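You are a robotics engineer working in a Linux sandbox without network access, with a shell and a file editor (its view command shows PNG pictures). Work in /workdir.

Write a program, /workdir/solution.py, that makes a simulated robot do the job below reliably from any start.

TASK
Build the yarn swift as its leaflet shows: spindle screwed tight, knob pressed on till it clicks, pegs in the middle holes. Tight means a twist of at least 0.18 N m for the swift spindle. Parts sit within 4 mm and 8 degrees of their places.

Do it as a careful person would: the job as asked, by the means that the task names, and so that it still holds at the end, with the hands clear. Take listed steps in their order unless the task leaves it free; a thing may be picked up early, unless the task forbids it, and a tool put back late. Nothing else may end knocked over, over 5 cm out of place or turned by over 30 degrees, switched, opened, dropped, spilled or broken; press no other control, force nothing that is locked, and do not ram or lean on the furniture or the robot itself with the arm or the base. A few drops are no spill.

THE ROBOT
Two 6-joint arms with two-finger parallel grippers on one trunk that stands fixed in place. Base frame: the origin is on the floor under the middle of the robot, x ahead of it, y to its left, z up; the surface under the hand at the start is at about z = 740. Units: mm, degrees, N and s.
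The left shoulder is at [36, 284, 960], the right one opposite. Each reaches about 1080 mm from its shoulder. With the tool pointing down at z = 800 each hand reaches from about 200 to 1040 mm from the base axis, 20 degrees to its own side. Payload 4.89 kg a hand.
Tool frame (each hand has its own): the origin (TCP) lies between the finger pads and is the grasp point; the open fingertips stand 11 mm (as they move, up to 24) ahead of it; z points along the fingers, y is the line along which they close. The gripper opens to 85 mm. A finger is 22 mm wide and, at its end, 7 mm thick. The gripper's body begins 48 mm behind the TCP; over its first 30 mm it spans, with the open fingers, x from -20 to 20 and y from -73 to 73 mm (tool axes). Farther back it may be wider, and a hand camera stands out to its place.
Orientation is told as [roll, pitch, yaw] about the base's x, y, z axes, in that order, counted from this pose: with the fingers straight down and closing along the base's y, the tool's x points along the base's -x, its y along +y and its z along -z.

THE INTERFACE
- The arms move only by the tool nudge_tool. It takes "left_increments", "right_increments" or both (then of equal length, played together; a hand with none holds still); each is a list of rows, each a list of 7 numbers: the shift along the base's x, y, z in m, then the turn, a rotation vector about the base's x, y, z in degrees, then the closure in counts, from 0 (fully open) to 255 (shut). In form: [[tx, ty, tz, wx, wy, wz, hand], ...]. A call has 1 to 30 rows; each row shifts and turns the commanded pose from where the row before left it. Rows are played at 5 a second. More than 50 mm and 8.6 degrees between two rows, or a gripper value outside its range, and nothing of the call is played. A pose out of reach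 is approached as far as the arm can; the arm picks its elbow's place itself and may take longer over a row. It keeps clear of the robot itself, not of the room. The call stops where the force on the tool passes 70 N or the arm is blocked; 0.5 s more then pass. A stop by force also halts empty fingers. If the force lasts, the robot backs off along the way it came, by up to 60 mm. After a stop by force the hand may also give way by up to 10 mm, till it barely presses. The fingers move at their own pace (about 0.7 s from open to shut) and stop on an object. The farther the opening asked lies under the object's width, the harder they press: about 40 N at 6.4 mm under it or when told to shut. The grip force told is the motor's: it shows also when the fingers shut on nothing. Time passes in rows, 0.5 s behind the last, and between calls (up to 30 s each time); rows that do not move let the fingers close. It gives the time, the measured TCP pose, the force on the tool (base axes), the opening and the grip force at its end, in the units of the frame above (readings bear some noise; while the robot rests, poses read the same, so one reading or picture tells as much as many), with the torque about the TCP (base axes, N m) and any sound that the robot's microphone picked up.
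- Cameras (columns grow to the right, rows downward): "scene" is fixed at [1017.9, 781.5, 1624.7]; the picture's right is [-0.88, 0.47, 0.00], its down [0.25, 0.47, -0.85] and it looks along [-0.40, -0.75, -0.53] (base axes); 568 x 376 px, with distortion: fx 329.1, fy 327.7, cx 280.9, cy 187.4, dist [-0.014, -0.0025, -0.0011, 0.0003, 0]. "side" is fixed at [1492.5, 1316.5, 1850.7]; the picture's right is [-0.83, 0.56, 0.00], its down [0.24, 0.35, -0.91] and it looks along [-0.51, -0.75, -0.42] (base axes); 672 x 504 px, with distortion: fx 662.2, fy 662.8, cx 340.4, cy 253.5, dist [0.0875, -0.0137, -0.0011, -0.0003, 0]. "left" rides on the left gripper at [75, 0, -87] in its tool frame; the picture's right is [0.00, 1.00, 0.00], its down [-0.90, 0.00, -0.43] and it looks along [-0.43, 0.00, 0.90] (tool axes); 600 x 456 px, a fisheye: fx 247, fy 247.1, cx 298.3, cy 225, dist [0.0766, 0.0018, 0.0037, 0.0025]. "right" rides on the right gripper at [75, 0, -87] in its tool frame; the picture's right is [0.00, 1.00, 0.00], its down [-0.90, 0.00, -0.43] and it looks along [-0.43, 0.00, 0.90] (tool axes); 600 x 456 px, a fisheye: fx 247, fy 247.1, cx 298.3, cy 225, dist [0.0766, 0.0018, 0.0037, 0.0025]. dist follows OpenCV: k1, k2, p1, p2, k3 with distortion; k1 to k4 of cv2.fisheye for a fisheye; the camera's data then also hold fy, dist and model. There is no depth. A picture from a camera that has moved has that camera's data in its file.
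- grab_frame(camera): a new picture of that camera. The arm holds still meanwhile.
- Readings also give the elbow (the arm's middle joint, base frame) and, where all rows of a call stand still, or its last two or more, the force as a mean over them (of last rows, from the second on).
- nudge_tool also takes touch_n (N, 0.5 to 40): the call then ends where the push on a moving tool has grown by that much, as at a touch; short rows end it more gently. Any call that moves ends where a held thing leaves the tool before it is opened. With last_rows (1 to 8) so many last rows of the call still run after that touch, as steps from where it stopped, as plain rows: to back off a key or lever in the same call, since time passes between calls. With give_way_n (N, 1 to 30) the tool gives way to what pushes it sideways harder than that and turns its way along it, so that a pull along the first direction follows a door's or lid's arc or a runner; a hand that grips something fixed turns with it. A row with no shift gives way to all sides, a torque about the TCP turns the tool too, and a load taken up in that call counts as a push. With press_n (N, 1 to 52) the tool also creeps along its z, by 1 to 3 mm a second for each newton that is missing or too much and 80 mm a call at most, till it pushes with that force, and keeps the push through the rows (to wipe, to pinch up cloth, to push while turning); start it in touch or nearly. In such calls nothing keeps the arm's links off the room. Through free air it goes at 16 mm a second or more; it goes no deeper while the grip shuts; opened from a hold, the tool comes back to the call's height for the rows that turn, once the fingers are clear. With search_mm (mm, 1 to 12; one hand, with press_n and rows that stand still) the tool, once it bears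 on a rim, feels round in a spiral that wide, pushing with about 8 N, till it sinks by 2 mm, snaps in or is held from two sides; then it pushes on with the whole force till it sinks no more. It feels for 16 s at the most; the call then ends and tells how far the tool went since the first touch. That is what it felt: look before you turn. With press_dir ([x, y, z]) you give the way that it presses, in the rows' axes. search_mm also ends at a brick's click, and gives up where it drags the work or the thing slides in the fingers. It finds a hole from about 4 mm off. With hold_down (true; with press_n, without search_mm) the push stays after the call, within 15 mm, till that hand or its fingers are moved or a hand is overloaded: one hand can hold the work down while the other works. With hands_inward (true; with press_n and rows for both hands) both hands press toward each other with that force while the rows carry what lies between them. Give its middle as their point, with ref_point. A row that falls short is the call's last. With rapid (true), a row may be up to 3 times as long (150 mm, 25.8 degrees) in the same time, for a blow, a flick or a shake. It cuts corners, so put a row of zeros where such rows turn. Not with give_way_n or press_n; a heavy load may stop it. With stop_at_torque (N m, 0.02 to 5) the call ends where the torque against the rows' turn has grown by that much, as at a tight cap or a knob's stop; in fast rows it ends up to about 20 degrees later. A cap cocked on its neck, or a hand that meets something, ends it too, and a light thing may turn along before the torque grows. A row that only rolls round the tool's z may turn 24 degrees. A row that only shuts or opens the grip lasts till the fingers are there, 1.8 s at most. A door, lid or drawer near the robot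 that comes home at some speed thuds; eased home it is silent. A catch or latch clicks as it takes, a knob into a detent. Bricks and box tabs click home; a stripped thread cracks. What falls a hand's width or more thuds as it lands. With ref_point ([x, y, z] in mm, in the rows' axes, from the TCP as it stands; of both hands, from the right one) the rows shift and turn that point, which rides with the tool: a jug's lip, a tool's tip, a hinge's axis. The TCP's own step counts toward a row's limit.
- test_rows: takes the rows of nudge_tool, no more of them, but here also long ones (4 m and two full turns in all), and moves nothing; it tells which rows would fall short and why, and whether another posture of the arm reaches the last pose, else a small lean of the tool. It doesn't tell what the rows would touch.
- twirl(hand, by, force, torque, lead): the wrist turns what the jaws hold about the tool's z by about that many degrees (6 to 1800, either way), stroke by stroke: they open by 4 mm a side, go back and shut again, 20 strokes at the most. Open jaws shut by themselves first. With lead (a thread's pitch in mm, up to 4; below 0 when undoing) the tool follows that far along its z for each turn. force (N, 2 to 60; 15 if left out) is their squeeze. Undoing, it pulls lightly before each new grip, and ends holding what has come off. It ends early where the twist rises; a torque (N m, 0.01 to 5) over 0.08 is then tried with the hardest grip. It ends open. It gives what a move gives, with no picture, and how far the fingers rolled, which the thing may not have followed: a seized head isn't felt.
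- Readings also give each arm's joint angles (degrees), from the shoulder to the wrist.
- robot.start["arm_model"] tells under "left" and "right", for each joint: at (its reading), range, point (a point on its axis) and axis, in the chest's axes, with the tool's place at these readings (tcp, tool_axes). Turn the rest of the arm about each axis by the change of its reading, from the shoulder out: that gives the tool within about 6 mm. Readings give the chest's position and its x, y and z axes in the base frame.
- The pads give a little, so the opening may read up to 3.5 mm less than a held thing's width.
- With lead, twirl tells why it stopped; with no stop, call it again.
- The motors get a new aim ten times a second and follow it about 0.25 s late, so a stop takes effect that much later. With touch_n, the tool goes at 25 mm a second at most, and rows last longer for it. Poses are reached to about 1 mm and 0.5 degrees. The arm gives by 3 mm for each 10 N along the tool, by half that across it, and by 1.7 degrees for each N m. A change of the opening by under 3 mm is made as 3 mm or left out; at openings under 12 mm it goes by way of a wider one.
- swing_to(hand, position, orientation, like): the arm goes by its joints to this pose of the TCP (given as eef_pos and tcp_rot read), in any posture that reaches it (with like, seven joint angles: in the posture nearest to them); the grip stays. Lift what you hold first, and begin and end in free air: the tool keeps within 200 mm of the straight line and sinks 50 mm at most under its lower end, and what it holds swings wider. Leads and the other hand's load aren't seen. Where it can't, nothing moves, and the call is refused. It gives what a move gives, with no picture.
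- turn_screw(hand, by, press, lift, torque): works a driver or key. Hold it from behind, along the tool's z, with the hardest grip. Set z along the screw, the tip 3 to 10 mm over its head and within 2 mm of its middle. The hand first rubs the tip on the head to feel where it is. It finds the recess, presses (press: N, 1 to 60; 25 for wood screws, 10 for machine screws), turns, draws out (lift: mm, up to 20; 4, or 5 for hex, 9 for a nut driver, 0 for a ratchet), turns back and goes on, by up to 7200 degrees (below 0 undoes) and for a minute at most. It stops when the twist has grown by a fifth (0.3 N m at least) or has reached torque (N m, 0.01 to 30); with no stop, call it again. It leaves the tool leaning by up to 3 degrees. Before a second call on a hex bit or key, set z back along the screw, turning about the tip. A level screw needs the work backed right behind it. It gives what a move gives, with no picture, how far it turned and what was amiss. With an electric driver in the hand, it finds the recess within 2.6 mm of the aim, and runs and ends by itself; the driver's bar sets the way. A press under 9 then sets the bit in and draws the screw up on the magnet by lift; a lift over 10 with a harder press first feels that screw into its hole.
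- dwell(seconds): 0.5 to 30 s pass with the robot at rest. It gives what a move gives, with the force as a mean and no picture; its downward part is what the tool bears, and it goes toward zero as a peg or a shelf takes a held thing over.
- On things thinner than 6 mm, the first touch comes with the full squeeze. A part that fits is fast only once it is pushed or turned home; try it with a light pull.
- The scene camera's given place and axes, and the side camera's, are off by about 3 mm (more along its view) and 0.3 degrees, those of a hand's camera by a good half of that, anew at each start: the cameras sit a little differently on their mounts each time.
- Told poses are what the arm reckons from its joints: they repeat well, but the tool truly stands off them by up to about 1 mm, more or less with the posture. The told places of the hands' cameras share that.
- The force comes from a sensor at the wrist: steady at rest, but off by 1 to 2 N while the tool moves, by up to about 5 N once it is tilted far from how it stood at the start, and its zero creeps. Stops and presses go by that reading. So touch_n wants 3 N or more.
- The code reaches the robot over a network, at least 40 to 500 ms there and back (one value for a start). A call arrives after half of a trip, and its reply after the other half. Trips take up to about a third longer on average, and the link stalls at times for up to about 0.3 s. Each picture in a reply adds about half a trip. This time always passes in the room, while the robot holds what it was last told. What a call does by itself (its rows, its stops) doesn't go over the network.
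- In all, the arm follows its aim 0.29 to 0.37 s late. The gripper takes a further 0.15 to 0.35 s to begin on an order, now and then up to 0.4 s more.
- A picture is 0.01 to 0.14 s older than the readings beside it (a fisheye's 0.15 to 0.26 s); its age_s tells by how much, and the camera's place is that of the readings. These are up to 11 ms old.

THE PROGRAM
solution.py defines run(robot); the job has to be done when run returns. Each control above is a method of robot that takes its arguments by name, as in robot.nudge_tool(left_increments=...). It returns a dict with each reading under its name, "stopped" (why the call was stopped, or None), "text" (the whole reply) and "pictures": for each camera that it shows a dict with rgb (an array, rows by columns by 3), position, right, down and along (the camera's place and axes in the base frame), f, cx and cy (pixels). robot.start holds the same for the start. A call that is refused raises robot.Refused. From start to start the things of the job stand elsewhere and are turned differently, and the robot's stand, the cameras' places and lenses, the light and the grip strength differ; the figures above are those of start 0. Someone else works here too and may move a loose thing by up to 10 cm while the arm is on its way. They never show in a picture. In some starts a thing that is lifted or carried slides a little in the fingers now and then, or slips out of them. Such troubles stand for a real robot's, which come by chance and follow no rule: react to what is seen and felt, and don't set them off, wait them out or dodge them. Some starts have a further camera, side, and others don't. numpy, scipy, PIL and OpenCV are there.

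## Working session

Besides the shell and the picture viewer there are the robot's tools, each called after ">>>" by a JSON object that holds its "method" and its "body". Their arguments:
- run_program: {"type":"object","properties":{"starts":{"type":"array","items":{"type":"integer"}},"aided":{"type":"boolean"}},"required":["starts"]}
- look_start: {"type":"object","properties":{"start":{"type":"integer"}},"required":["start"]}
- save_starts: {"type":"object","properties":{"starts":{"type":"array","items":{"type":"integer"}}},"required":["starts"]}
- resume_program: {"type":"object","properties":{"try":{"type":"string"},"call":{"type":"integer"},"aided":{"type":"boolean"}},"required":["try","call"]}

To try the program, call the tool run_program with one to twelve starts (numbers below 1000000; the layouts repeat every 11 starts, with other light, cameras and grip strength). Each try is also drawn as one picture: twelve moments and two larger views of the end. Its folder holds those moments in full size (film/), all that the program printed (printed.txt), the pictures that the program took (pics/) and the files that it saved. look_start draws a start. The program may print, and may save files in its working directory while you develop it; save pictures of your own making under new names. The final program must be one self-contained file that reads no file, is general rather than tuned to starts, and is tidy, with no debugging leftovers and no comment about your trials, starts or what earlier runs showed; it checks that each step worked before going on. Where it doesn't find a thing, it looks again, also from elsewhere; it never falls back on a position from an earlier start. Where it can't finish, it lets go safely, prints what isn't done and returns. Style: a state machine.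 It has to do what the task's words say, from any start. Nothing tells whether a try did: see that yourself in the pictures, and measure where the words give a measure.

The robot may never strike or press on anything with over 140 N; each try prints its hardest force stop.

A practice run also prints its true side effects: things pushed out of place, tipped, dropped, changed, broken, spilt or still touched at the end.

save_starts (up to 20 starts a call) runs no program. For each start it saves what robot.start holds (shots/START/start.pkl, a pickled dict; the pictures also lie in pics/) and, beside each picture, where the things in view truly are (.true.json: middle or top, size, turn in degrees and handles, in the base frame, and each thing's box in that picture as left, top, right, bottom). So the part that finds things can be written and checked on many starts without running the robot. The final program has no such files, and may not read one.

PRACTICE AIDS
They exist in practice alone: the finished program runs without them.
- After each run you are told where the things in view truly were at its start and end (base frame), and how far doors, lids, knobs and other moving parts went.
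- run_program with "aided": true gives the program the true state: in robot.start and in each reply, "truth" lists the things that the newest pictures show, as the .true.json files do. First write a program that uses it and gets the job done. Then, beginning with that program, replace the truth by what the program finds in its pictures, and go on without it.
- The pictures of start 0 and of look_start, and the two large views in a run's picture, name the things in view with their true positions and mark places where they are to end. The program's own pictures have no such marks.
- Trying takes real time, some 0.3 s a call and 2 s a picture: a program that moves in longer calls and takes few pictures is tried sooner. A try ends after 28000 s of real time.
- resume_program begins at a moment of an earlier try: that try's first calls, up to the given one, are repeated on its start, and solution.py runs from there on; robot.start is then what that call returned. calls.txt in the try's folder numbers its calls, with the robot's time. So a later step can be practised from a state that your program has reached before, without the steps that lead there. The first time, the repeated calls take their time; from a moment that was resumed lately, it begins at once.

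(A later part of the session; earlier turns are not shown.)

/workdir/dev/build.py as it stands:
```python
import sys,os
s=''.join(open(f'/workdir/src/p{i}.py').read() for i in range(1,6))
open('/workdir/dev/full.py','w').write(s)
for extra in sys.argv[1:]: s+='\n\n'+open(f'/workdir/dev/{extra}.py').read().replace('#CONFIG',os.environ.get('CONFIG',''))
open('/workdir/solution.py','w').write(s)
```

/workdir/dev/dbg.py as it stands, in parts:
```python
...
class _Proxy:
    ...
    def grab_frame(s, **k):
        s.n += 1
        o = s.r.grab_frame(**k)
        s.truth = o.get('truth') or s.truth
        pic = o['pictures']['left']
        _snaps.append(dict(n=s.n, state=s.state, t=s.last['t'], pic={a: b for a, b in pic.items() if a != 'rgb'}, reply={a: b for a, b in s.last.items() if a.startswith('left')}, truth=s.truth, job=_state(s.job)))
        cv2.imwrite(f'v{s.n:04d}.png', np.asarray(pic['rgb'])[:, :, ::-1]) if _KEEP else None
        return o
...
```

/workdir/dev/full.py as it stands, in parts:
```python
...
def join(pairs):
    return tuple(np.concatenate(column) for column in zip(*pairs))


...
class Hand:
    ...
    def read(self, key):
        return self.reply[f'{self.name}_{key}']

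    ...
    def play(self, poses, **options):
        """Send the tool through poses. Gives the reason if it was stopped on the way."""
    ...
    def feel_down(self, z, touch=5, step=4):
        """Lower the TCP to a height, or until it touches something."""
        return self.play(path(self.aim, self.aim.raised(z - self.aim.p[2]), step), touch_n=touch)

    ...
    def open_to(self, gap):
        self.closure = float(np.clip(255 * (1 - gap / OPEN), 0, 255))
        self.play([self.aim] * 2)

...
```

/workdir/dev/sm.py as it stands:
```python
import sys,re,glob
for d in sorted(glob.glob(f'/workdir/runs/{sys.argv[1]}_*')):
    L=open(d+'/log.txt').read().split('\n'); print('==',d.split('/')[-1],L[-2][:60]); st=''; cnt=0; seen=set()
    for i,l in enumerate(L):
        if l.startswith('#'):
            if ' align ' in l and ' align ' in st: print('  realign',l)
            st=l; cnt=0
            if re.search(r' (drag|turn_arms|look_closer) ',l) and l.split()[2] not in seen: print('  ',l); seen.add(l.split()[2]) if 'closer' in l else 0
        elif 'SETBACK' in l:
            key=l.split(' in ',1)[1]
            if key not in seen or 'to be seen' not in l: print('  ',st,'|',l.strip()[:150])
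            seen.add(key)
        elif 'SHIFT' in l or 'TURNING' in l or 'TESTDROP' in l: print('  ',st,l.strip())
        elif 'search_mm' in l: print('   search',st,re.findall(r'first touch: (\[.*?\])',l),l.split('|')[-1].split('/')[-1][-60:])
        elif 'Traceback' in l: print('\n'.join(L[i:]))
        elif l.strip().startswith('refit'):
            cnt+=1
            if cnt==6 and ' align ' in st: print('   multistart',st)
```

```bash
cd /workdir && for r in 020 021 023 024 025 026 027 028 029 032; do ls -d runs/${r}_* >/dev/null 2>&1 && python3 dev/sm.py $r 2>/dev/null | grep -E "search|^==" ; done | cut -c1-170 | awk '/^==/{r=$2; next}{print r,$0}' | head -120
```

```text
020_start0    search #186 t=333.6 lower washer ['[-0.8, 0.3, -2.7]']  the left tool went since the first touch: [-0.8, 0.3, -2.7]
020_start0    search #213 t=396.3 lower lower arm ['[-2.1, 0.6, -20.8]'] ain, or is held from two sides; the commanded pose is now th
020_start0    search #488 t=813.6 lower roller ['[1.2, 0.0, -2.6]']  the left tool went since the first touch: [1.2, 0.0, -2.6]
020_start1    search #356 t=574.8 lower knob ['[0.3, -2.1, -7.6]'] ain, or is held from two sides; the commanded pose is now th
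020_start1    search #392 t=624.3 lower peg ['[0.1, 0.8, -2.4]']  the left tool went since the first touch: [0.1, 0.8, -2.4]
020_start2    search #95 t=132.5 lower upper foot ['[-2.1, -1.0, -9.0]'] ain, or is held from two sides; the commanded pose is now th
020_start2    search #461 t=728.6 lower peg ['[-0.2, 0.1, -2.1]']  the left tool went since the first touch: [-0.2, 0.1, -2.1]
020_start3    search #219 t=413.4 lower lower arm ['[-0.9, -0.6, -3.1]'] the left tool went since the first touch: [-0.9, -0.6, -3.1]
020_start3    search #301 t=553.7 lower knob ['[-1.2, 0.0, -0.4]']  the left tool went since the first touch: [-1.2, 0.0, -0.4]
020_start5    search #358 t=580.8 lower peg ['[-1.9, -2.8, -14.7]'] ain, or is held from two sides; the commanded pose is now th
020_start7    search #410 t=734.8 lower knob ['[2.4, 3.1, -0.1]']  the left tool went since the first touch: [2.4, 3.1, -0.1]
020_start7    search #476 t=844.2 lower peg ['[0.5, -0.7, -2.5]']  the left tool went since the first touch: [0.5, -0.7, -2.5]
020_start7    search #507 t=905.9 lower peg ['[0.2, -0.2, -2.8]']  the left tool went since the first touch: [0.2, -0.2, -2.8]
021_start4    search #229 t=495.3 lower washer ['[-0.1, -0.8, -24.3]'] ain, or is held from two sides; the commanded pose is now th
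021_start4    search #259 t=551.4 lower lower arm ['[-0.4, -0.7, -0.5]'] the left tool went since the first touch: [-0.4, -0.7, -0.5]
021_start6    search #110 t=178.7 lower upper foot ['[-0.3, 3.1, -9.2]'] ain, or is held from two sides; the commanded pose is now th
021_start6    search #138 t=229.2 lower spindle ['[1.7, 2.0, -9.6]'] ain, or is held from two sides; the commanded pose is now th
021_start6    search #264 t=466.9 lower washer ['[-1.1, -1.2, -24.5]'] ain, or is held from two sides; the commanded pose is now th
021_start6    search #290 t=509.2 lower lower arm ['[-1.5, -1.3, -18.1]'] ain, or is held from two sides; the commanded pose is now th
021_start6    search #376 t=646.7 lower upper arm ['[0.6, -0.2, -1.8]']  the left tool went since the first touch: [0.6, -0.2, -1.8]
021_start8    search #190 t=320.5 lower upper foot ['[-0.3, -0.1, -2.8]'] the left tool went since the first touch: [-0.3, -0.1, -2.8]
021_start8    search #190 t=320.5 lower upper foot ['[0.9, 0.3, -0.9]']  the left tool went since the first touch: [0.9, 0.3, -0.9]
021_start8    search #204 t=368.8 lower upper foot ['[1.1, 0.7, -2.3]']  the left tool went since the first touch: [1.1, 0.7, -2.3]
021_start8    search #204 t=368.8 lower upper foot ['[0.4, 0.0, -1.0]']  the left tool went since the first touch: [0.4, 0.0, -1.0]
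021_start8    search #243 t=455.6 lower upper foot ['[-0.2, 0.3, -2.5]']  the left tool went since the first touch: [-0.2, 0.3, -2.5]
021_start8    search #243 t=455.6 lower upper foot ['[0.1, -0.2, -1.1]']  the left tool went since the first touch: [0.1, -0.2, -1.1]
021_start8    search #255 t=501.6 lower upper foot ['[-0.9, -0.5, -2.6]'] the left tool went since the first touch: [-0.9, -0.5, -2.6]
021_start8    search #255 t=501.6 lower upper foot ['[-0.9, 0.4, -1.0]']  the left tool went since the first touch: [-0.9, 0.4, -1.0]
021_start8    search #387 t=725.3 lower upper foot ['[0.1, 2.6, -2.4]']  the left tool went since the first touch: [0.1, 2.6, -2.4]
021_start8    search #387 t=725.3 lower upper foot ['[0.1, -0.3, -1.3]']  the left tool went since the first touch: [0.1, -0.3, -1.3]
021_start8    search #399 t=771.0 lower upper foot ['[0.6, -0.9, -3.4]']  the left tool went since the first touch: [0.6, -0.9, -3.4]
021_start8    search #399 t=771.0 lower upper foot ['[1.4, -0.6, -1.1]']  the left tool went since the first touch: [1.4, -0.6, -1.1]
021_start8    search #442 t=862.0 lower upper foot ['[1.8, 3.6, -3.3]']  the left tool went since the first touch: [1.8, 3.6, -3.3]
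021_start8    search #442 t=862.0 lower upper foot ['[0.8, -0.1, -1.1]']  the left tool went since the first touch: [0.8, -0.1, -1.1]
021_start8    search #453 t=906.9 lower upper foot ['[-0.5, 0.4, -0.8]']  the left tool went since the first touch: [-0.5, 0.4, -0.8]
021_start8    search #524 t=1050.3 lower upper foot ['[2.8, 1.3, -4.0]']  the left tool went since the first touch: [2.8, 1.3, -4.0]
021_start8    search #524 t=1050.3 lower upper foot ['[1.3, -0.1, -1.4]']  the left tool went since the first touch: [1.3, -0.1, -1.4]
021_start8    search #535 t=1095.0 lower upper foot ['[2.7, 9.8, -2.1]']  the left tool went since the first touch: [2.7, 9.8, -2.1]
021_start8    search #535 t=1095.0 lower upper foot ['[-2.0, -0.1, -0.9]'] the left tool went since the first touch: [-2.0, -0.1, -0.9]
023_start100    search #137 t=233.2 lower spindle ['[-3.7, 1.0, -9.5]'] ain, or is held from two sides; the commanded pose is now th
023_start100    search #247 t=485.3 lower lower arm ['[-1.4, 0.2, -1.6]']  the left tool went since the first touch: [-1.4, 0.2, -1.6]
023_start100    search #312 t=629.2 lower upper arm [] rm can: row 1, 2, 3 (row 1: the arm would meet the robot's b
023_start100    search #312 t=629.2 lower upper arm [] rm can: row 1, 2, 3 (row 1: the arm would meet the robot's b
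023_start100    search #322 t=666.6 lower upper arm [] rm can: row 1, 2, 3 (row 1: the arm would meet the robot's b
023_start100    search #322 t=666.6 lower upper arm [] rm can: row 1, 2, 3 (row 1: the arm would meet the robot's b
023_start100    search #334 t=706.5 lower upper arm [] rm can: row 1, 2, 3 (row 1: the arm would meet the robot's b
023_start100    search #334 t=706.5 lower upper arm [] rm can: row 1, 2, 3 (row 1: the arm would meet the robot's b
023_start100    search #424 t=933.7 lower upper arm ['[0.5, 0.4, -9.7]'] ain, or is held from two sides; the commanded pose is now th
023_start101    search #180 t=318.4 lower washer ['[-0.2, -0.4, -3.3]'] the left tool went since the first touch: [-0.2, -0.4, -3.3]
023_start101    search #236 t=413.3 lower lower arm ['[-1.3, -1.0, -18.4]'] ain, or is held from two sides; the commanded pose is now th
023_start102    search #154 t=241.3 lower spindle ['[0.4, -2.4, -9.6]'] ain, or is held from two sides; the commanded pose is now th
023_start102    search #262 t=459.0 lower lower arm ['[-0.7, 0.1, -18.4]'] ain, or is held from two sides; the commanded pose is now th
023_start103    search #48 t=86.4 lower upper foot ['[0.6, -0.2, -8.7]'] ain, or is held from two sides; the commanded pose is now th
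023_start104    search #74 t=121.4 lower upper foot ['[-0.1, 0.4, -8.9]'] ain, or is held from two sides; the commanded pose is now th
023_start104    search #123 t=197.1 lower spindle ['[1.6, -0.2, -9.7]'] ain, or is held from two sides; the commanded pose is now th
023_start105    search #151 t=249.8 lower spindle ['[-0.6, -0.7, -9.1]'] ain, or is held from two sides; the commanded pose is now th
023_start105    search #247 t=445.5 lower washer ['[0.3, 0.9, -24.2]'] ain, or is held from two sides; the commanded pose is now th
023_start106    search #129 t=188.8 lower upper foot ['[-1.7, -0.1, -8.9]'] ain, or is held from two sides; the commanded pose is now th
023_start106    search #269 t=465.1 lower washer ['[0.8, 0.0, -3.9]']  the left tool went since the first touch: [0.8, 0.0, -3.9]
023_start107    search #74 t=115.0 lower upper foot ['[-2.0, 0.4, -3.0]']  the left tool went since the first touch: [-2.0, 0.4, -3.0]
023_start107    search #243 t=431.9 lower lower arm ['[-1.5, -2.2, -18.3]'] ain, or is held from two sides; the commanded pose is now th
024_start110    search #347 t=572.7 lower upper arm ['[-1.4, -1.0, -2.5]'] the left tool went since the first touch: [-1.4, -1.0, -2.5]
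024_start111    search #98 t=171.8 lower upper foot ['[-2.2, -1.3, -9.0]'] ain, or is held from two sides; the commanded pose is now th
024_start113    search #112 t=193.9 lower upper foot ['[-2.2, -0.3, -3.5]'] the left tool went since the first touch: [-2.2, -0.3, -3.5]
024_start113    search #409 t=759.1 lower upper arm ['[-3.6, 2.5, -20.2]'] ain, or is held from two sides; the commanded pose is now th
024_start113    search #570 t=1034.3 lower peg ['[-2.5, 5.3, -16.1]'] ain, or is held from two sides; the commanded pose is now th
025_start114    search #174 t=267.0 lower upper foot ['[0.6, -0.2, -8.4]'] ain, or is held from two sides; the commanded pose is now th
025_start114    search #174 t=267.0 lower upper foot ['[2.1, -1.1, -3.2]']  the left tool went since the first touch: [2.1, -1.1, -3.2]
025_start115    search #474 t=881.7 lower peg ['[-1.3, -0.7, -1.1]'] the left tool went since the first touch: [-1.3, -0.7, -1.1]
025_start115    search #474 t=881.7 lower peg ['[2.3, 7.2, -6.1]'] ain, or is held from two sides; the commanded pose is now th
025_start115    search #523 t=1001.3 lower peg ['[-0.6, 2.5, -1.6]']  the left tool went since the first touch: [-0.6, 2.5, -1.6]
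025_start115    search #523 t=1001.3 lower peg ['[2.6, -2.4, -5.3]'] ain, or is held from two sides; the commanded pose is now th
025_start116    search #200 t=354.0 lower spindle ['[2.4, 4.0, -9.6]'] ain, or is held from two sides; the commanded pose is now th
025_start116    search #690 t=1240.6 lower roller ['[0.0, 0.7, -14.0]'] ain, or is held from two sides; the commanded pose is now th
025_start116    search #690 t=1240.6 lower roller ['[-1.8, 2.9, -5.8]'] ain, or is held from two sides; the commanded pose is now th
025_start117    search #485 t=941.7 lower peg ['[0.3, 0.0, -3.1]']  the left tool went since the first touch: [0.3, 0.0, -3.1]
025_start117    search #575 t=1139.2 lower peg ['[0.9, 0.4, -2.6]']  the left tool went since the first touch: [0.9, 0.4, -2.6]
025_start117    search #575 t=1139.2 lower peg ['[-0.2, 0.2, -2.1]']  the left tool went since the first touch: [-0.2, 0.2, -2.1]
025_start117    search #589 t=1188.7 lower peg ['[0.7, -0.4, -2.6]']  the left tool went since the first touch: [0.7, -0.4, -2.6]
025_start117    search #589 t=1188.7 lower peg ['[-0.3, 0.3, -1.8]']  the left tool went since the first touch: [-0.3, 0.3, -1.8]
025_start117    search #601 t=1236.2 lower peg ['[0.3, -5.6, -6.1]'] ain, or is held from two sides; the commanded pose is now th
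025_start117     self.search_swift(plan)
025_start117   File "solution.py", line 1168, in search_swift
025_start118    search #72 t=131.9 lower upper foot ['[-0.9, -1.7, -9.0]'] ain, or is held from two sides; the commanded pose is now th
025_start118    search #763 t=1501.9 lower peg ['[-3.3, -1.1, -4.9]'] ng left the tool; the commanded pose is now the measured one
025_start119    search #223 t=407.0 lower spindle ['[1.4, -0.1, -9.5]'] ain, or is held from two sides; the commanded pose is now th
025_start119    search #309 t=602.9 lower washer ['[-0.7, 0.6, -24.9]'] ain, or is held from two sides; the commanded pose is now th
025_start119    search #340 t=660.4 lower lower arm ['[-1.0, 2.5, -18.8]'] ain, or is held from two sides; the commanded pose is now th
026_start121    search #246 t=501.9 lower lower arm ['[-1.1, -2.6, -3.6]'] the left tool went since the first touch: [-1.1, -2.6, -3.6]
026_start121    search #333 t=677.7 lower upper arm ['[-0.4, 0.6, -10.0]'] ain, or is held from two sides; the commanded pose is now th
026_start122    search #220 t=473.8 lower washer ['[-0.3, 0.3, -24.1]'] ain, or is held from two sides; the commanded pose is now th
026_start122    search #320 t=683.5 lower lower arm ['[-0.9, 1.9, -19.1]'] ain, or is held from two sides; the commanded pose is now th
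026_start122    search #537 t=1121.5 lower knob ['[-0.3, 3.1, -8.8]'] ain, or is held from two sides; the commanded pose is now th
026_start125    search #102 t=196.8 lower spindle ['[-0.3, 1.1, -9.5]'] ain, or is held from two sides; the commanded pose is now th
026_start125    search #213 t=437.5 lower lower arm ['[-1.6, 1.5, -18.1]'] ain, or is held from two sides; the commanded pose is now th
026_start125    search #243 t=495.0 lower upper arm ['[-1.9, 4.3, -18.6]'] ain, or is held from two sides; the commanded pose is now th
026_start126    search #125 t=262.7 lower spindle ['[-1.4, -1.6, -9.6]'] ain, or is held from two sides; the commanded pose is now th
026_start127    search #127 t=218.8 lower spindle ['[-1.9, -0.7, -9.6]'] ain, or is held from two sides; the commanded pose is now th
026_start127    search #353 t=616.2 lower knob ['[-1.1, 0.2, -0.1]']  the left tool went since the first touch: [-1.1, 0.2, -0.1]
027_start130    search #863 t=1570.5 lower roller ['[0.1, -1.0, -23.5]']  stops so far: 1
027_start130    search #877 t=1606.6 lower roller ['[0.9, -3.1, -47.7]']  stops so far: 1
027_start133    search #345 t=691.9 lower lower arm ['[0.5, 1.1, -18.0]'] ain, or is held from two sides; the commanded pose is now th
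032_start137    search #234 t=425.2 lower lower arm ['[0.2, -0.7, -2.8]']  the left tool went since the first touch: [0.2, -0.7, -2.8]
032_start137    search #287 t=527.7 lower knob ['[0.8, -0.9, -7.6]'] ain, or is held from two sides; the commanded pose is now th
```

```bash
cd /workdir && cat > /tmp/t30.py <<'E'
import glob,re,sys
kind=sys.argv[1]
tot=0;bad=0
for d in sorted(glob.glob('/workdir/runs/0[23]*')):
    try: L=open(d+'/log.txt').read().split('\n')
    except: continue
    i=0
    while i<len(L):
        if re.match(r'#\d+ t=\S+ lower '+kind+'$',L[i]):
            j=i+1
            while j<len(L) and not L[j].startswith('#'): j+=1
            blk=L[i+1:j]; calls=[l for l in blk if l.strip().startswith('#')]
            tot+=1
            if len(calls)>1 or 'pop' in ' '.join(blk):
                bad+=1
                print(d.split('/')[-1],L[i], '->',L[j][:40] if j<len(L) else '')
                for l in blk:
                    if l.strip().startswith('#') or 'high' in l or 'SETB' in l:
                        l=re.sub(r'the commanded pose is now.*?(/|$)','',l.strip()); l=re.sub(r'stopped: ','',l)
                        print('    ',l[:140], 'POP' if 'pop' in l else '')
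            i=j
        else: i+=1
print(tot,bad)
E
python3 /tmp/t30.py peg | grep -v "^020" | tail -130
```

```text
     #480 849.8 {'touch_n': 5} p [ 708.7 -120.7  867.3] F [1.8, -0.1, 0.9] M [0.02, 0.24, -0.01] gap 11.9 | stopped in row 6 (left hand): the for 
     #481 868.0 {'press_n': 10, 'search_mm': 3.5} p [ 709.  -122.3  852.2] F [1.2, -1.1, 7.3] M [-0.03, 0.14, -0.02] gap 11.9 | the left tool wen 
     high [ 1.1 -1.2 -6.1] 
     #509 909.3 {'touch_n': 5} p [687.7  60.8 868.4] F [1.9, 0.7, 0.8] M [-0.09, 0.23, 0.0] gap 11.9 | stopped in row 6 (left hand): the force on 
     #510 927.3 {'press_n': 10, 'search_mm': 3.5} p [688.6  61.7 853.4] F [2.0, -0.8, 6.9] M [-0.16, 0.21, -0.01] gap 11.9 | the left tool went s 
     high [ 0.9  0.6 -5.4] 
023_start101 #424 t=675.1 lower peg -> #429 t=681.9 release peg
     #428 680.4 {'touch_n': 5} p [782.7 -29.5 866. ] F [-0.8, -0.2, -0.2] M [0.02, -0.13, -0.04] gap 12.0 | stopped in row 6 (left hand): the for 
     #429 681.9 {'touch_n': 6} p [782.  -29.  857.9] F [-0.3, -0.3, 0.3] M [-0.06, -0.12, -0.05] gap 12.0 | 
     high [ 0.1 -0.2 -0.8] 
023_start105 #428 t=726.8 lower peg -> #434 t=734.7 release peg
     #433 733.1 {'touch_n': 5} p [ 576.  -129.7  865.2] F [0.1, 0.5, -0.5] M [-0.05, 0.01, -0.04] gap 12.0 | stopped in row 6 (left hand): the fo 
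     #434 734.7 {'touch_n': 6} p [ 575.7 -129.7  856.7] F [0.3, 0.2, 0.8] M [-0.02, 0.05, -0.01] gap 12.0 | 
     high [ 0.  -0.5 -1.4] 
023_start106 #508 t=852.2 lower peg -> #513 t=858.8 release peg
     #512 857.4 {'touch_n': 5} p [782.9 -32.8 864.9] F [-0.6, -0.1, -0.6] M [0.02, -0.08, 0.02] gap 11.5 | stopped in row 6 (left hand): the forc 
     #513 858.8 {'touch_n': 6} p [783.  -33.1 856.6] F [-0.5, -0.3, 0.6] M [0.03, -0.03, 0.03] gap 11.5 | 
     high [ 0.1 -0.2 -2. ] 
024_start113 #570 t=1034.3 lower peg -> #575 t=1047.8 release peg
     #573 1039.2 {'touch_n': 5} p [678.3 127.5 867.1] F [-0.1, 0.9, 0.0] M [-0.17, 0.04, 0.03] gap 11.5 | heard: pop / stopped in row 6 (left han POP
     #574 1040.6 {'touch_n': 6} p [678.3 127.6 866.2] F [0.0, 1.5, 1.0] M [-0.21, 0.07, 0.03] gap 11.5 | heard: snap / stopped in row 3 (left han 
     #575 1047.8 {'press_n': 10, 'search_mm': 3.5} p [676.  133.  849.3] F [-0.6, 2.1, 2.6] M [-0.23, 0.07, 0.01] gap 11.5 | the left tool went s POP
     high [ 0.3  3.6 -8.6] 
024_start113 #599 t=1086.4 lower peg -> #605 t=1094.9 release peg
     #604 1093.2 {'touch_n': 5} p [662.7   1.9 866.8] F [0.0, -0.2, 0.8] M [-0.05, 0.2, 0.03] gap 12.0 | stopped in row 6 (left hand): the force  
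     #605 1094.9 {'touch_n': 6} p [662.9   1.9 857.1] F [-2.0, -1.3, 1.5] M [-0.22, 0.23, 0.02] gap 12.0 | 
     high [-0.7 -0.6 -1.3] 
025_start115 #474 t=881.7 lower peg -> #480 t=923.0 release peg
     #476 885.6 {'touch_n': 5} p [ 682.9 -109.8  867.4] F [-0.5, 0.9, 1.5] M [-0.1, -0.06, 0.0] gap 12.0 | stopped in row 6 (left hand): the forc 
     #477 887.1 {'touch_n': 6} p [ 682.4 -110.   867.3] F [-0.2, 1.3, 1.6] M [-0.14, -0.03, 0.0] gap 12.0 | stopped in row 3 (left hand): the for 
     #478 904.6 {'press_n': 10, 'search_mm': 3.5} p [ 681.4 -110.4  865.6] F [0.2, 0.0, 7.1] M [-0.1, -0.11, -0.02] gap 12.0 | the left tool went 
     #479 906.4 {'touch_n': 6} p [ 680.9 -110.8  864.5] F [0.0, 0.4, 4.1] M [-0.12, -0.05, -0.01] gap 12.0 | heard: pop / stopped in row 4 (left  POP
     #480 923.0 {'press_n': 10, 'search_mm': 3.5} p [ 683.4 -103.7  858.3] F [-0.8, 0.4, 3.0] M [-0.15, -0.06, 0.0] gap 12.0 | the left tool went 
     high [3.3 2.8 0.4] 
025_start115 #523 t=1001.3 lower peg -> #531 t=1037.7 release peg
     #527 1007.6 {'touch_n': 5} p [ 687.9 -107.2  866.5] F [-0.4, 0.7, 1.1] M [-0.1, -0.02, -0.02] gap 12.0 | stopped in row 6 (left hand): the f 
     #528 1009.2 {'touch_n': 6} p [ 687.9 -107.2  865.4] F [-0.9, 0.7, 2.5] M [-0.08, -0.05, -0.01] gap 12.0 | stopped in row 4 (left hand): the  
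     #529 1026.7 {'press_n': 10, 'search_mm': 3.5} p [ 687.1 -104.9  862.9] F [0.4, -1.8, 7.0] M [-0.11, -0.07, -0.02] gap 12.0 | the left tool w 
     #530 1028.3 {'touch_n': 6} p [ 687.4 -103.9  864. ] F [0.2, -0.8, 4.0] M [-0.16, -0.07, -0.01] gap 12.0 | stopped in row 3 (left hand): the  
     #531 1037.7 {'press_n': 10, 'search_mm': 3.5} p [ 690.1 -106.2  858.6] F [-0.7, 0.7, 2.3] M [-0.13, -0.04, 0.01] gap 12.0 | the left tool we 
     high [2.  2.2 0.3] 
025_start117 #485 t=941.7 lower peg -> #492 t=968.6 release peg
     #490 948.9 {'touch_n': 5} p [691.5  51.2 866.8] F [-0.4, 2.6, 1.9] M [0.06, -0.06, 0.0] gap 12.0 | stopped in row 6 (left hand): the force o 
     #491 950.5 {'touch_n': 6} p [691.2  50.9 866.5] F [-0.1, 1.2, 2.5] M [-0.04, -0.02, 0.0] gap 12.0 | stopped in row 4 (left hand): the force  
     #492 968.6 {'press_n': 10, 'search_mm': 3.5} p [692.2  51.5 851.3] F [-0.8, 0.4, 8.1] M [-0.08, -0.07, -0.03] gap 11.5 | the left tool went  
     high [ 1.8  0.7 -7. ] 
025_start117 #575 t=1139.2 lower peg -> #587 t=1187.6 align peg
     #576 1141.5 {} p [ 682.  -131.7  883.3] F [-0.9, -0.6, 9.7] M [0.02, 0.12, 0.0] gap 12.0 | heard: pop POP
     #581 1147.6 {'touch_n': 5} p [ 681.8 -131.6  878.6] F [-0.2, -0.6, 3.4] M [-0.03, 0.02, -0.02] gap 11.5 | stopped in row 3 (left hand): the  
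     #582 1149.3 {'touch_n': 6} p [ 681.6 -130.7  878.6] F [-0.6, 0.5, 3.6] M [0.0, -0.06, -0.01] gap 11.5 | stopped in row 4 (left hand): the fo 
     #583 1166.6 {'press_n': 10, 'search_mm': 3.5} p [ 682.4 -130.6  876. ] F [-0.7, -1.3, 8.0] M [-0.1, 0.03, -0.01] gap 11.5 | the left tool we 
     #584 1168.2 {'touch_n': 6} p [ 682.8 -130.2  877.2] F [-0.3, -0.3, 4.3] M [0.06, 0.01, -0.03] gap 11.5 | stopped in row 3 (left hand): the f 
     #585 1185.3 {'press_n': 10, 'search_mm': 3.5} p [ 682.4 -130.3  875.4] F [-0.5, -1.4, 7.3] M [-0.1, 0.03, -0.02] gap 11.5 | the left tool we 
     high [ 0.4  0.7 26.8] 
025_start117 #589 t=1188.7 lower peg -> #599 t=1235.0 align peg
     #593 1194.6 {'touch_n': 5} p [ 686.2 -129.9  877.9] F [-0.3, -0.4, 2.8] M [-0.05, -0.02, -0.02] gap 11.5 | stopped in row 3 (left hand): the 
     #594 1196.3 {'touch_n': 6} p [ 686.2 -129.9  877.6] F [-0.3, -0.4, 3.1] M [-0.03, -0.02, -0.01] gap 11.5 | stopped in row 4 (left hand): the 
     #595 1213.8 {'press_n': 10, 'search_mm': 3.5} p [ 686.5 -130.1  874.4] F [-0.5, 0.1, 8.4] M [0.06, -0.01, -0.02] gap 11.5 | the left tool we 
     #596 1215.4 {'touch_n': 6} p [ 687.2 -130.5  875.4] F [0.2, 0.1, 4.8] M [0.04, 0.06, -0.02] gap 11.5 | stopped in row 4 (left hand): the for 
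     #597 1232.5 {'press_n': 10, 'search_mm': 3.5} p [ 686.8 -130.3  873.7] F [-0.4, -1.6, 7.2] M [-0.12, -0.04, -0.01] gap 11.5 | the left tool  
     high [ 0.8 -0.2 27.2] 
025_start117 #601 t=1236.2 lower peg -> #608 t=1249.3 release peg
     #606 1243.7 {'touch_n': 5} p [ 689.2 -132.6  876.8] F [-0.2, -0.9, 1.5] M [-0.06, -0.03, -0.02] gap 11.5 | stopped in row 5 (left hand): the 
     #607 1245.4 {'touch_n': 6} p [ 689.  -131.5  873.5] F [0.1, -0.9, -0.4] M [-0.04, -0.03, -0.02] gap 11.5 | stopped in row 4 (left hand): the 
     #608 1249.3 {'press_n': 10, 'search_mm': 3.5} p [ 689.1 -138.8  860.2] F [-0.3, 0.9, 2.9] M [0.09, 0.0, 0.0] gap 11.5 | the left tool went s 
     high [-0.2 -6.1 -3.1] 
025_start118 #763 t=1501.9 lower peg -> #767 t=1513.9 recover peg
     #765 1505.8 {'touch_n': 5} p [737.9   8.6 861.3] F [-0.2, -0.3, 1.8] M [0.02, -0.06, -0.03] gap 11.1 | stopped in row 6 (left hand): the for 
     #766 1507.4 {'touch_n': 6} p [737.7   8.5 860.6] F [-0.6, -0.5, 0.6] M [-0.02, -0.1, -0.07] gap 11.1 | heard: pop / stopped in row 4 (left h POP
     #767 1513.9 {'press_n': 10, 'search_mm': 3.5} p [734.7   6.6 842.7] F [-0.2, -0.2, -0.9] M [0.04, 0.0, -0.02] gap 0.0 | the left tool went s 
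     SETBACK #767 in lower: the peg has slipped out 
026_start120 #363 t=645.8 lower peg -> #366 t=651.7 release peg
     #365 649.9 {'touch_n': 5} p [651.4 -63.2 864.8] F [0.3, -0.4, -0.3] M [0.06, 0.01, -0.02] gap 12.0 | stopped in row 9 (left hand): the force 
     #366 651.7 {'touch_n': 4} p [652.3 -62.8 858.2] F [0.1, -0.5, 0.2] M [0.06, -0.03, -0.01] gap 12.0 | 
     high [ 0.8 -0.1  0.2] 
026_start120 #390 t=686.9 lower peg -> #395 t=694.6 release peg
     #394 692.8 {'touch_n': 5} p [777.8 -54.5 865. ] F [0.4, -0.4, -0.2] M [0.04, -0.02, -0.02] gap 12.0 | stopped in row 9 (left hand): the forc 
     #395 694.6 {'touch_n': 4} p [777.8 -54.6 858.5] F [0.3, -0.2, 0.4] M [0.06, -0.01, -0.01] gap 12.0 | 
     high [-0.1 -0.1  0.4] 
026_start121 #489 t=943.8 lower peg -> #492 t=950.6 release peg
     #491 948.7 {'touch_n': 5} p [ 728.4 -130.6  864.8] F [0.1, -0.3, 0.4] M [0.04, 0.02, -0.03] gap 12.0 | stopped in row 9 (left hand): the for 
     #492 950.6 {'touch_n': 4} p [ 728.5 -130.5  859.3] F [0.1, -0.1, 0.5] M [0.01, 0.03, 0.0] gap 12.0 | 
     high [-0.2 -0.9  1. ] 
026_start122 #573 t=1186.3 lower peg -> #577 t=1194.4 release peg
     #576 1192.2 {'touch_n': 5} p [ 454.6 -142.8  865.8] F [-0.5, 0.1, 1.0] M [-0.02, -0.07, 0.0] gap 12.1 | stopped in row 9 (left hand): the fo 
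     #577 1194.4 {'touch_n': 4} p [ 454.7 -142.9  859.1] F [-0.4, 0.3, 0.5] M [-0.05, -0.05, 0.02] gap 12.1 | 
     high [0.2 0.  0.9] 
026_start122 #683 t=1381.0 lower peg -> #689 t=1391.6 align peg
     #686 1387.0 {'touch_n': 5} p [ 527.3 -246.1  867.7] F [-1.1, 0.1, 2.5] M [-0.02, -0.17, -0.01] gap 12.1 | stopped in row 9 (left hand): the  
     #687 1388.7 {'touch_n': 4} p [ 527.3 -246.2  867.7] F [-1.2, 0.2, 2.7] M [-0.03, -0.19, -0.01] gap 12.1 | stopped in row 4 (left hand): the  
     #688 1390.2 {'touch_n': 4} p [ 527.2 -246.3  867.7] F [-1.0, 0.3, 2.6] M [-0.04, -0.18, -0.01] gap 12.1 | stopped in row 4 (left hand): the  
     high [-0.9  0.6 26.2] 
026_start122 #691 t=1392.8 lower peg -> #697 t=1403.2 release peg
     #696 1401.3 {'touch_n': 5} p [ 527.7 -246.1  866. ] F [-1.0, 0.4, 0.3] M [-0.04, -0.15, -0.02] gap 12.1 | stopped in row 9 (left hand): the  
     #697 1403.2 {'touch_n': 4} p [ 527.4 -246.   859.2] F [-0.5, 0.2, 0.8] M [-0.03, -0.07, -0.01] gap 12.1 | 
     high [ 0.  -0.6  0.5] 
026_start123 #417 t=699.7 lower peg -> #421 t=707.0 release peg
     #420 705.1 {'touch_n': 5} p [780.2 -31.7 866.2] F [0.2, -1.1, 1.1] M [0.16, 0.03, -0.01] gap 12.0 | stopped in row 9 (left hand): the force  
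     #421 707.0 {'touch_n': 4} p [780.6 -31.9 858.6] F [-0.3, -0.9, 1.1] M [0.11, -0.06, 0.01] gap 12.0 | 
     high [ 0.7 -0.5  0.4] 
026_start124 #460 t=782.3 lower peg -> #463 t=788.1 release peg
     #462 786.4 {'touch_n': 5} p [656.4 -10.7 865.4] F [1.1, 0.4, 0.2] M [0.09, -0.06, 0.02] gap 12.0 | stopped in row 9 (left hand): the force o 
     #463 788.1 {'touch_n': 4} p [656.1 -10.8 859.5] F [2.0, 1.1, 1.0] M [0.16, -0.25, 0.02] gap 12.0 | 
     high [0.8 0.3 1.1] 
027_start130 #575 t=1083.9 lower peg -> #581 t=1094.7 release peg
     #580 1092.2 {'touch_n': 5} p [ 636.6 -108.4  866.2] F [-0.3, 0.0, 0.1] M [-0.02, -0.06, -0.04] gap 12.0 | hardest press of base, trunk or ar 
     #581 1094.7 {'touch_n': 4} p [ 636.1 -108.2  857.8] F [-0.4, -0.5, 0.8] M [-0.02, -0.06, -0.03] gap 12.0 | hardest press of base, trunk or a 
     high [-0.3 -0.3  0.7] 
027_start130 #621 t=1164.6 lower peg -> #625 t=1172.2 release peg
     #624 1170.4 {'touch_n': 5} p [723.8 -16.2 865.6] F [-0.4, -0.2, 0.1] M [-0.01, -0.01, -0.02] gap 12.0 | hardest press of base, trunk or arm  
     #625 1172.2 {'touch_n': 4} p [723.7 -16.1 859.3] F [-0.1, 0.1, 0.6] M [-0.05, -0.01, -0.02] gap 12.0 | hardest press of base, trunk or arm s 
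     high [ 0.1 -0.7  0.4] 
027_start130 #646 t=1206.8 lower peg -> #652 t=1217.3 release peg
     #651 1215.4 {'touch_n': 5} p [542.9 -20.3 865. ] F [0.0, 0.1, -0.1] M [-0.05, -0.02, -0.03] gap 11.6 | hardest press of base, trunk or arm s 
     #652 1217.3 {'touch_n': 4} p [542.4 -19.7 859.1] F [0.3, 0.0, 0.8] M [-0.06, -0.08, -0.03] gap 11.6 | hardest press of base, trunk or arm so 
     high [-0.4  0.6  0.6] 
027_start131 #429 t=742.9 lower peg -> #435 t=751.5 release peg
     #434 749.6 {'touch_n': 5} p [776.6 -59.5 866.6] F [0.8, -1.4, 2.5] M [0.09, -0.02, 0.0] gap 12.0 | stopped in row 9 (left hand): the force o 
     #435 751.5 {'touch_n': 4} p [775.9 -59.4 859.4] F [2.5, -2.8, 2.4] M [0.03, -0.09, -0.03] gap 12.0 | 
     high [ 0.7 -0.1  0.6] 
027_start133 #548 t=1053.1 lower peg -> #554 t=1063.3 align peg
     #551 1058.6 {'touch_n': 5} p [ 353.8 -210.8  866.8] F [1.0, -0.3, 1.6] M [0.05, 0.11, -0.01] gap 12.0 | heard: pop / stopped in row 9 (left  POP
     #552 1060.0 {'touch_n': 4} p [ 353.7 -211.1  866.8] F [1.7, -0.4, 1.1] M [0.04, 0.2, 0.0] gap 12.0 | stopped in row 3 (left hand): the force 
     #553 1061.7 {'touch_n': 4} p [ 353.5 -211.3  864. ] F [1.1, -0.2, -0.2] M [0.02, 0.15, -0.01] gap 12.0 | stopped in row 5 (left hand): the f 
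     high [ 0.   0.2 27.5] 
032_start137 #354 t=623.2 lower peg -> #358 t=630.1 release peg
     #357 628.3 {'touch_n': 5} p [ 673.5 -114.5  865.4] F [0.1, -0.7, -0.6] M [0.1, 0.04, -0.02] gap 12.0 | stopped in row 9 (left hand): the for 
     #358 630.1 {'touch_n': 4} p [ 672.7 -114.3  858.6] F [-0.1, -0.7, -0.1] M [0.1, 0.01, -0.01] gap 12.0 | 
     high [-0.8 -0.6  0.3] 
139 31
```

```bash
cd /workdir && cat dev/probe.py; cat dev/off.py; cat /tmp/t24.py; ls runs | tail -20
```

```text
def run(robot):
    np.set_printoptions(precision=1, suppress=True)
    hand = Hand(robot, 'left'); hand.closure = 255.0
    def show(tag):
        o = hand.reply
        print(tag, o['left_eef_pos'], o['left_force'], o['left_moment'], o['left_finger_gap'], o['stopped'], [l for l in o['text'].split('\n') if 'heard' in l])
    def truth():
        hand.play([hand.aim]); o = robot.grab_frame(camera='left')
        print('   ', [(x['name'][-5:], x['centre'], x.get('tilt')) for x in o['truth'] if any(k in x['name'] for k in ('arm', 'knob', 'swift peg', 'spindle')) and x['centre'][0] > 540])
    show('start'); truth()
    for i in range(5):
        hand.feel_down(hand.aim.p[2] - 2, touch=4, step=1.5); show('down')
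    truth()
exec(open('/workdir/dev/rv.py').read())
import json
CAM_R=np.array([[0,1,0],[-.9,0,-.43],[-.43,0,.9]]).T
def pic_view(run,n,mount=Pose(),gap=OPEN):
    pic=json.load(open(f'/workdir/runs/{run}/pics/{n:03d}_left.json')); pic['rgb']=cv2.imread(f'/workdir/runs/{run}/pics/{n:03d}_left.png')[:,:,::-1].copy()
    told=View(pic,mount,[]).told; t=told@REL.inv()
    v=View(pic,mount,[t.out(X) for X in blinds(gap)]); v.rgb=pic['rgb']; v.tool=t; return v
_s=snaps('032_start137'); _n=list(_s)[3]; _v=view_of('032_start137',_n); REL=_v.tool.inv()@_v.told
def calibrated(run,survey,cal):
    sc=Scene(); vs=[pic_view(run,n) for n in survey]; sc.detect(vs)
    bar=min((t for t in sc.loose if not t.kind.round),key=lambda t:norm(t.pose.p-SHOULDER)); views=[pic_view(run,n) for n in cal]
    near=[t for t in sc.things if t.kind is not LEAFLET and norm(t.pose.p-bar.pose.p)<200]
    for t in near: t.pose=t.pose.raised(-sc.afloat(t))
    fit(views,[(t,resting(t,sag=.02)) for t in near],sc.without(*near),WIDE,spread((2.5,2.5,5),(.3,.3,.3)))
    return views[0].told.inv()@views[0].camera,sc
exec(open('/workdir/dev/off.py').read())
run='031_start137'; m=Pose(*pickle.load(open('/tmp/m137.pkl','rb')))
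ref=scene_at('032_start137',[n for n,s in snaps('032_start137').items() if s['state']=='pick' and len(s['job']['built'])==7][0])
def scene(npeg):
    sc=Scene(); sc.fixtures=ref.fixtures; sc.site=Pose((654,-26,740),about_z(152)); H=lambda z,y,R=UPRIGHT:Pose((654,-26,z),about_z(y)@R)
    sc.built=[Thing(LOWER_FOOT,H(750,152)),Thing(UPPER_FOOT,H(750,62,FLIPPED)),Thing(SPINDLE,H(768,0)),Thing(WASHER,H(780,0)),Thing(LOWER_ARM,H(792,-73)),Thing(UPPER_ARM,H(792,-163,FLIPPED)),Thing(KNOB,H(813.3,0))]
    sc.built+=[Thing(PEG,Pose((*p,800))) for p in [(568,-52),(680,-112)][:npeg]]
    return sc
class R: start={'left_eef_pos':[0,0,0],'left_tcp_rot':[0,0,0],'left_finger_gap':12}
ims=[]
for npeg,pk,als,p0,hi,pt in ((0,368,(371,),(494,-25),5,(90,0,0)),(1,395,(399,407,416,425),(479,17),4,(90,0,0)),(2,461,(465,),(464,59),5,(-90,0,0))):
    sc=scene(npeg); part=Thing(PEG,Pose((*p0,766))); sc.loose=[part]
    v=pic_view(run,pk,m,12); e=sc.refit([v],part); held=v.tool.inv()@part.pose; print('pick',pk,part.pose.p,'held',held.p,turn_of(held.R@DOWN),ev(e))
    for n in als:
        v=pic_view(run,n,m,12); job=Job(R); job.scene,job.part,job.held=sc,part,held
        job.hand.reply={'left_eef_pos':v.tool.p,'left_tcp_rot':Rotation.from_matrix(v.tool.R@DOWN).as_euler('xyz',degrees=True)}
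        exp=v.tool@held; job.find_held(v); held=job.held; sc.locate_swift([v]); host=sc.built[hi]; h0=host.pose.out(pt)
        e=sc.refit([v],host,spread((.5,.5,.1),(.3,.3,.3)),FINE); tip=part.pose.out([0,0,-15]); h=host.pose.out(pt)
        print('  align',n,'held',held.p,'tilt',part.pose.R[:2,2]*57.3,'exp tip',exp.out([0,0,-15]),'tip',tip,'hole',h0,h,'yaw',round(host.pose.yaw,1),'hub',host.pose.p,'goal',(sc.seat(PEG,host,pt,part.pose.R)@held.inv()).p)
        ims.append(cv2.getRectSubPix(draw(v,[part,host],6,sc.things,1.1),(520,520),(300*6,232*6)))
cv2.imwrite('/tmp/a.png',np.vstack([np.hstack(ims[:3]),np.hstack(ims[3:])]))
027_start131
027_start132
027_start133
028_start132
029_start132
030_start128
031_start134
031_start135
031_start136
031_start137
031_start138
031_start139
031_start140
031_start141
031_start142
031_start143
031_start144
031_start145
032_start137
033_start137
```

```bash
cd /workdir && sed -n 95,330p src/p4.py
```

```text
def feet_lines(site, angles=(0, 90, 180, 270)):
    return spokes(site, 112, angles)


def arm_lines(site):
    return spokes(site, 130, (45, 135, 225, 315))


def berth(kind):
    """How far a loose part must keep from the middle lines of the swift's feet and of its arms."""
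    return 26 if kind.round else 21, 35 if kind in (KNOB, ROLLER, PEG) else 0


def steps_besides(parts):
    kinds = list(STEPS)
    for part in parts:
        kinds.remove(part.kind)
    return kinds


class Scene:
    """What is known of the table: the loose parts, the things that stay put, and the swift as far as it is built."""

    def __init__(self):
        self.loose, self.fixtures, self.built = [], [], []
        self.clutter, self.inland, self.site = np.zeros((0, 3)), None, None
        self.tried_grips, self.missed_at, self.felt_home = [], [], None

    @property
    def things(self):
        return self.fixtures + self.built + self.loose

    @property
    def to_do(self):
        return steps_besides(self.built)

    @property
    def missing(self):
        return steps_besides(self.built + self.loose)

    @property
    def spinning(self):
        return [thing for thing in self.built if thing.kind in SPINNING]

    @property
    def skew(self):
        """How far the arms are turned from midway between the feet."""
        return wrap(self.fitted(LOWER_ARM).pose.yaw - self.site.yaw - 45, 90)

    def without(self, *left_out):
        return [thing for thing in self.things if thing not in left_out]

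    def space(self, *left_out):
        return Space(self.without(*left_out), self.clutter)

    def fitted(self, kind):
        return next((thing for thing in self.built if thing.kind is kind), None)

    def in_block(self, thing):
        return thing.kind is PEG and tilt(thing.pose.R[:, 2]) < 20 and thing.pose.p[2] > TABLE + 20

    def afloat(self, thing):
        return thing.skin[:, 2].min() - (HOLE_FLOOR if self.in_block(thing) else TABLE)

    def roller_on(self, peg):
        return [t for t in self.built if (peg.kind, t.kind) == (PEG, ROLLER) and norm(t.pose.p - peg.pose.p) < 40]

    def neighbour(self, part):
        """The nearest loose part, if it is near enough to keep the fingers from this one."""
        gaps = {t: t.distance(part.skin).min() for t in self.loose if t is not part and not self.in_block(t)}
        return min((t for t in gaps if gaps[t] < 45), key=gaps.get, default=None)

    def detect(self, views):
        """Find all things afresh."""
        top = Map(views).table_top()
        if top.sum() < 10000:
            return
        before, bars, upset = self.fixtures, [t for t in self.loose if not t.kind.round], self.site is not None
        self.inland, self.loose = Map.spacing(Map.XY[~top]) - Map.spacing(Map.XY[top]), []
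        leaflets = search(Map(views, top), [LEAFLET], []) or [t for t in before if t.kind is LEAFLET]
        self.fixtures, plan = list(leaflets), Map(views, top & (Map.spacing(*[t.skin for t in leaflets]) > 9), leaflets)
        if self.built and not self.locate_swift(views):
            self.search_swift(plan)
        exposed = [t for t in self.built if t.kind in (PEG, ROLLER) and not self.roller_on(t)]
        self.notice_unseated(views, [t for t in exposed if Evidence(views, t, self.things).votes < 0])
        self.notice_seated(views)
        self.loose += pick_out(views, bars, self.missing, self.things)
        self.loose += search(plan, [kind for kind in self.missing if not kind.round], self.things, TABLE, upset)
        self.fixtures += search(plan, [BLOCK], self.things) or [t for t in before if t.kind is BLOCK]
        pegs = [Thing(PEG, t.pose @ hole) for t in self.fixtures if t.kind is BLOCK for hole in BLOCK_HOLES]
        self.loose += pick_out(views, pegs, self.missing, self.things)
        self.loose += search(plan, self.missing, self.things)
        plan = Map(views, plan.area, self.things)
        for level in (0, 22, 40, 60) if upset else ():
            self.loose += search(plan, self.missing, self.things, TABLE + level, upset)
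        self.clutter = Map(views, top, self.things).clutter(70 if leaflets else 280)

    def refit(self, views, thing, weights=None, reaches=COARSE):
        """Fit a thing to the views, if they bear it out. Gives the evidence."""
        before, others = thing.pose, self.without(thing)
        if weights is None and abs(self.afloat(thing)) < 4:
            thing.pose = before.raised(-self.afloat(thing))
        fit(views, [(thing, resting(thing) if weights is None else weights)], others, reaches)
        evidence = Evidence(views, thing, others)
        if not evidence.good:
            thing.pose = before
        return evidence

    def review(self, view):
        """Bring the things near the camera up to date. One that has left its place is a setback, once a place."""
        for thing in self.loose + self.fixtures:
            distance = norm(thing.pose.p - view.camera.p)
            if thing.kind is not LEAFLET and distance < 450:
                evidence = Evidence([view], thing, self.things)
                if evidence.shown > 0.6 and distance < 330 and self.refit([view], thing).good:
                    continue
                gone = evidence.shown > 0.4 and evidence.bare > 0.4
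                if gone and all(norm(thing.pose.p - p) > 6 for p in self.missed_at):
                    self.missed_at.append(thing.pose.p)
                    raise Setback(f'the {thing.kind.name} is no longer where it was')

    def refit_piece(self, views, members, starts, weights, enough):
        """Fit parts as one piece, trying poses of the first until enough edges match. Tells if that worked."""
        first, others, tries = members[0].pose, self.without(*members), []
        shape = Group(members, first)
        for start in starts:
            piece = Thing(SWIFT, start, shape)
            fit(views, [(piece, weights)], others)
            evidence = Evidence(views, piece, others)
            tries.append((evidence.good, evidence.votes, piece.pose))
            if evidence.good and evidence.edges > enough:
                break
        good, _, pose = max(tries, key=lambda entry: entry[:2])
        for thing in members if good else ():
            thing.pose = pose @ first.inv() @ thing.pose
        return good

    def locate_swift(self, views):
        """Fit the swift to the views: its standing half, its spinning half, then each arm within the joint's play.

        Tells if the views bear out the upper of the halves.
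        """
        standing, good = [thing for thing in self.built if thing.kind not in SPINNING], False
        for members, z, rocking in ((standing, SEATS[UPPER_FOOT].z, 0.01), (self.spinning, SEATS[LOWER_ARM].z, 1)):
            if members:
                level = Pose([*members[0].pose.p[:2], z], about_z(members[0].pose.yaw))
                starts = [level.spun(spin) for spin in sorted(range(-42, 43, 6), key=abs)]
                good = self.refit_piece(views, members, starts, spread((4, 4, 0.2), (rocking, rocking, 4)), 0.55)
        for arm in self.spinning[:2] if good and len(self.spinning) > 1 else ():
            members = [arm] + [thing for thing in self.spinning[2:] if abs(arm.pose.into(thing.pose.p)[1]) < 20]
            starts = [arm.pose.spun(spin) for spin in (0, 1.5, -1.5)]
            self.refit_piece(views, members, starts, spread((0.7, 0.7, 0.2), (0.5, 0.5, 1.5)), 0.75)
        self.site = Pose([*self.built[0].pose.p[:2], TABLE], about_z(self.built[0].pose.yaw))
        return good

    def seated(self, views, part, host, point):
        """Tell whether the views show a part in a seat. If so, the part is put there."""
        before, part.pose = part.pose, self.seat(part.kind, host, point, part.pose.R)
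        seat, play = part.pose, 0.01 if part.kind in (LOWER_FOOT, UPPER_FOOT) else 1
        evidence = self.refit(views, part, spread((2, 2, 0.3 * play), (play, play, 2)))
        if not evidence.good or evidence.colour < 0.35 or misfit(part, seat) > 0.8:
            part.pose = before
        return part.pose is not before

    def notice_seated(self, views):
        """Find the part that is due if it is in its seat after all. A bar that merely fell there must be set anew."""
        for kind in self.to_do[:1] if self.built else ():
            for (host, point), yaw in itertools.product(self.free_seats(kind), (45, 135)):
                part = Thing(kind, self.site.spun(yaw))
                if self.seated(views, part, host, point):
                    (self.built if kind.round or kind is self.felt_home else self.loose).append(part)
                    return

    def notice_unseated(self, views, parts):
        """Count out those of some fitted parts that the views do not show in their seats. Gives them."""
        gone = []
        for part in parts:
            host, point = min(self.seats(part.kind), key=lambda seat: norm(seat[0].pose.out(seat[1]) - part.pose.p))
            if not self.seated(views, part, host, point):
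                gone += [part] + self.roller_on(part)
        self.built = [thing for thing in self.built if thing not in gone]
        return gone

    def search_swift(self, plan):
        """Look for the swift where it is no longer in its place."""
        places = [thing.pose for thing in self.built]
        for pose in plan.candidates(LOWER_FOOT, UPRIGHT, TABLE, self.fixtures, 4) + [places[0]]:
            for thing, place in zip(self.built, places):
                thing.pose = pose @ places[0].inv() @ place
            if self.locate_swift(plan.views):
                return

    def choose_site(self):
        """Pick the place and turn for the swift that has room, is in reach, and has the fewest parts in its way."""
        centres = Map.XY[::4, ::4].reshape(-1, 2)
        foot = next(t for t in self.loose if t.kind is LOWER_FOOT)
        centres = np.r_[[foot.pose.p[:2]], centres]
        centres = centres[(norm(centres - SHOULDER[:2]) < 830) & (self.inland[Map.cells(centres)] > 70)]
        standing = Map.spacing(self.clutter, *[t.skin for t in self.fixtures])
        tall = Map.spacing(self.clutter, *[t.skin for t in self.things if t.kind is LEAFLET or self.in_block(t)])
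        parts = [(t, Map.spacing(t.skin)) for t in self.loose if t.kind is not LOWER_FOOT and not self.in_block(t)]
        best = []
        for spin in range(-90, 90, 5):
            site = Pose(R=about_z(foot.pose.yaw + spin))
            lower, feet, arms = (Map.cells(centres[:, None] + X[:, :2])
                                 for X in (feet_lines(site, (0, 180)), feet_lines(site), arm_lines(site)))
            margin = np.min([standing[feet].min(1) - 17, tall[arms].min(1) - 18, self.inland[feet].min(1) - 6], 0)
            effort = 0.02 * norm(centres - foot.pose.p[:2]) + 0.01 * abs(spin)
            cost = effort + 4 * (effort > 0) + np.maximum(0, 200 - self.inland[Map.cells(centres)]) / 10
            for thing, spacing in parts:
                from_feet, from_arms = berth(thing.kind)
                room = spacing[lower if thing.kind is UPPER_FOOT else feet].min(1) - from_feet
                if thing.kind.round:
                    room = np.minimum(room, spacing[arms].min(1) - from_arms if from_arms else room)
                    cost += np.where(room < 4, 14, np.maximum(0, 14 - room) / 2)
                else:
                    margin = np.minimum(margin, room + 4)
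            far = norm(centres[:, None] + spokes(site, 90, (45, 135, 225, 315))[:, :2] - SHOULDER[:2]).max(1)
            cost += np.maximum(0, 24 - margin) ** 2 / 8 + np.maximum(0, far - 850) ** 2 / 80 + 1000 * (margin < 4)
            best += [(cost[i], Pose([*centres[i], TABLE], site.R)) for i in np.argsort(cost)[:1]]
        cost, self.site = min(best, key=lambda pair: pair[0], default=(1000, None))
        if cost >= 1000:
            raise Setback('there is no room to build the swift')

    def in_the_way(self, thing):
        if self.in_block(thing) or thing.kind is LOWER_FOOT:
            return False
        if thing.skin[:, 2].max() > TABLE + 62:
            return True
        spacing, (from_feet, from_arms) = Map.spacing(thing.skin), berth(thing.kind)
        feet = feet_lines(self.site, (0, 180)) if thing.kind is UPPER_FOOT else feet_lines(self.site)
        return (self.fitted(UPPER_FOOT) is None and spacing[Map.cells(feet)].min() < from_feet - 2
                or self.fitted(UPPER_ARM) is None and spacing[Map.cells(arm_lines(self.site))].min() < from_arms)

    def seat(self, kind, host, point, R):
```

```bash
cd /workdir && cat > dev/probe.py <<'E'
def run(robot):
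    np.set_printoptions(precision=1, suppress=True)
    hand = Hand(robot, 'left'); hand.closure = 255.0
    def show(tag):
        o = hand.reply
        print(tag, o['left_eef_pos'], o['left_tcp_rot'], o['left_force'], o['left_moment'], o['left_finger_gap'], o['stopped'], [l for l in o['text'].split('\n') if 'heard' in l])
    def truth():
        hand.play([hand.aim]); o = robot.grab_frame(camera='left')
        print('   ', [(x['name'][-5:], x['centre'], x.get('tilt')) for x in o['truth'] if any(k in x['name'] for k in ('arm', 'knob', 'swift peg', 'spindle')) and x['centre'][0] > 540])
    show('start'); truth(); show('rest')
    z = hand.aim.p[2]
    hand.feel_down(z + 2, touch=8, step=1); show('up2')
    hand.feel_down(z + 12, touch=3, step=1); show('up12'); truth()
    hand.feel_down(z, touch=3, step=1); show('back'); truth()
    hand.open_to(hand.gap + 6); show('open'); truth()
E
python3 dev/build.py probe
```

```text
(no output)
```

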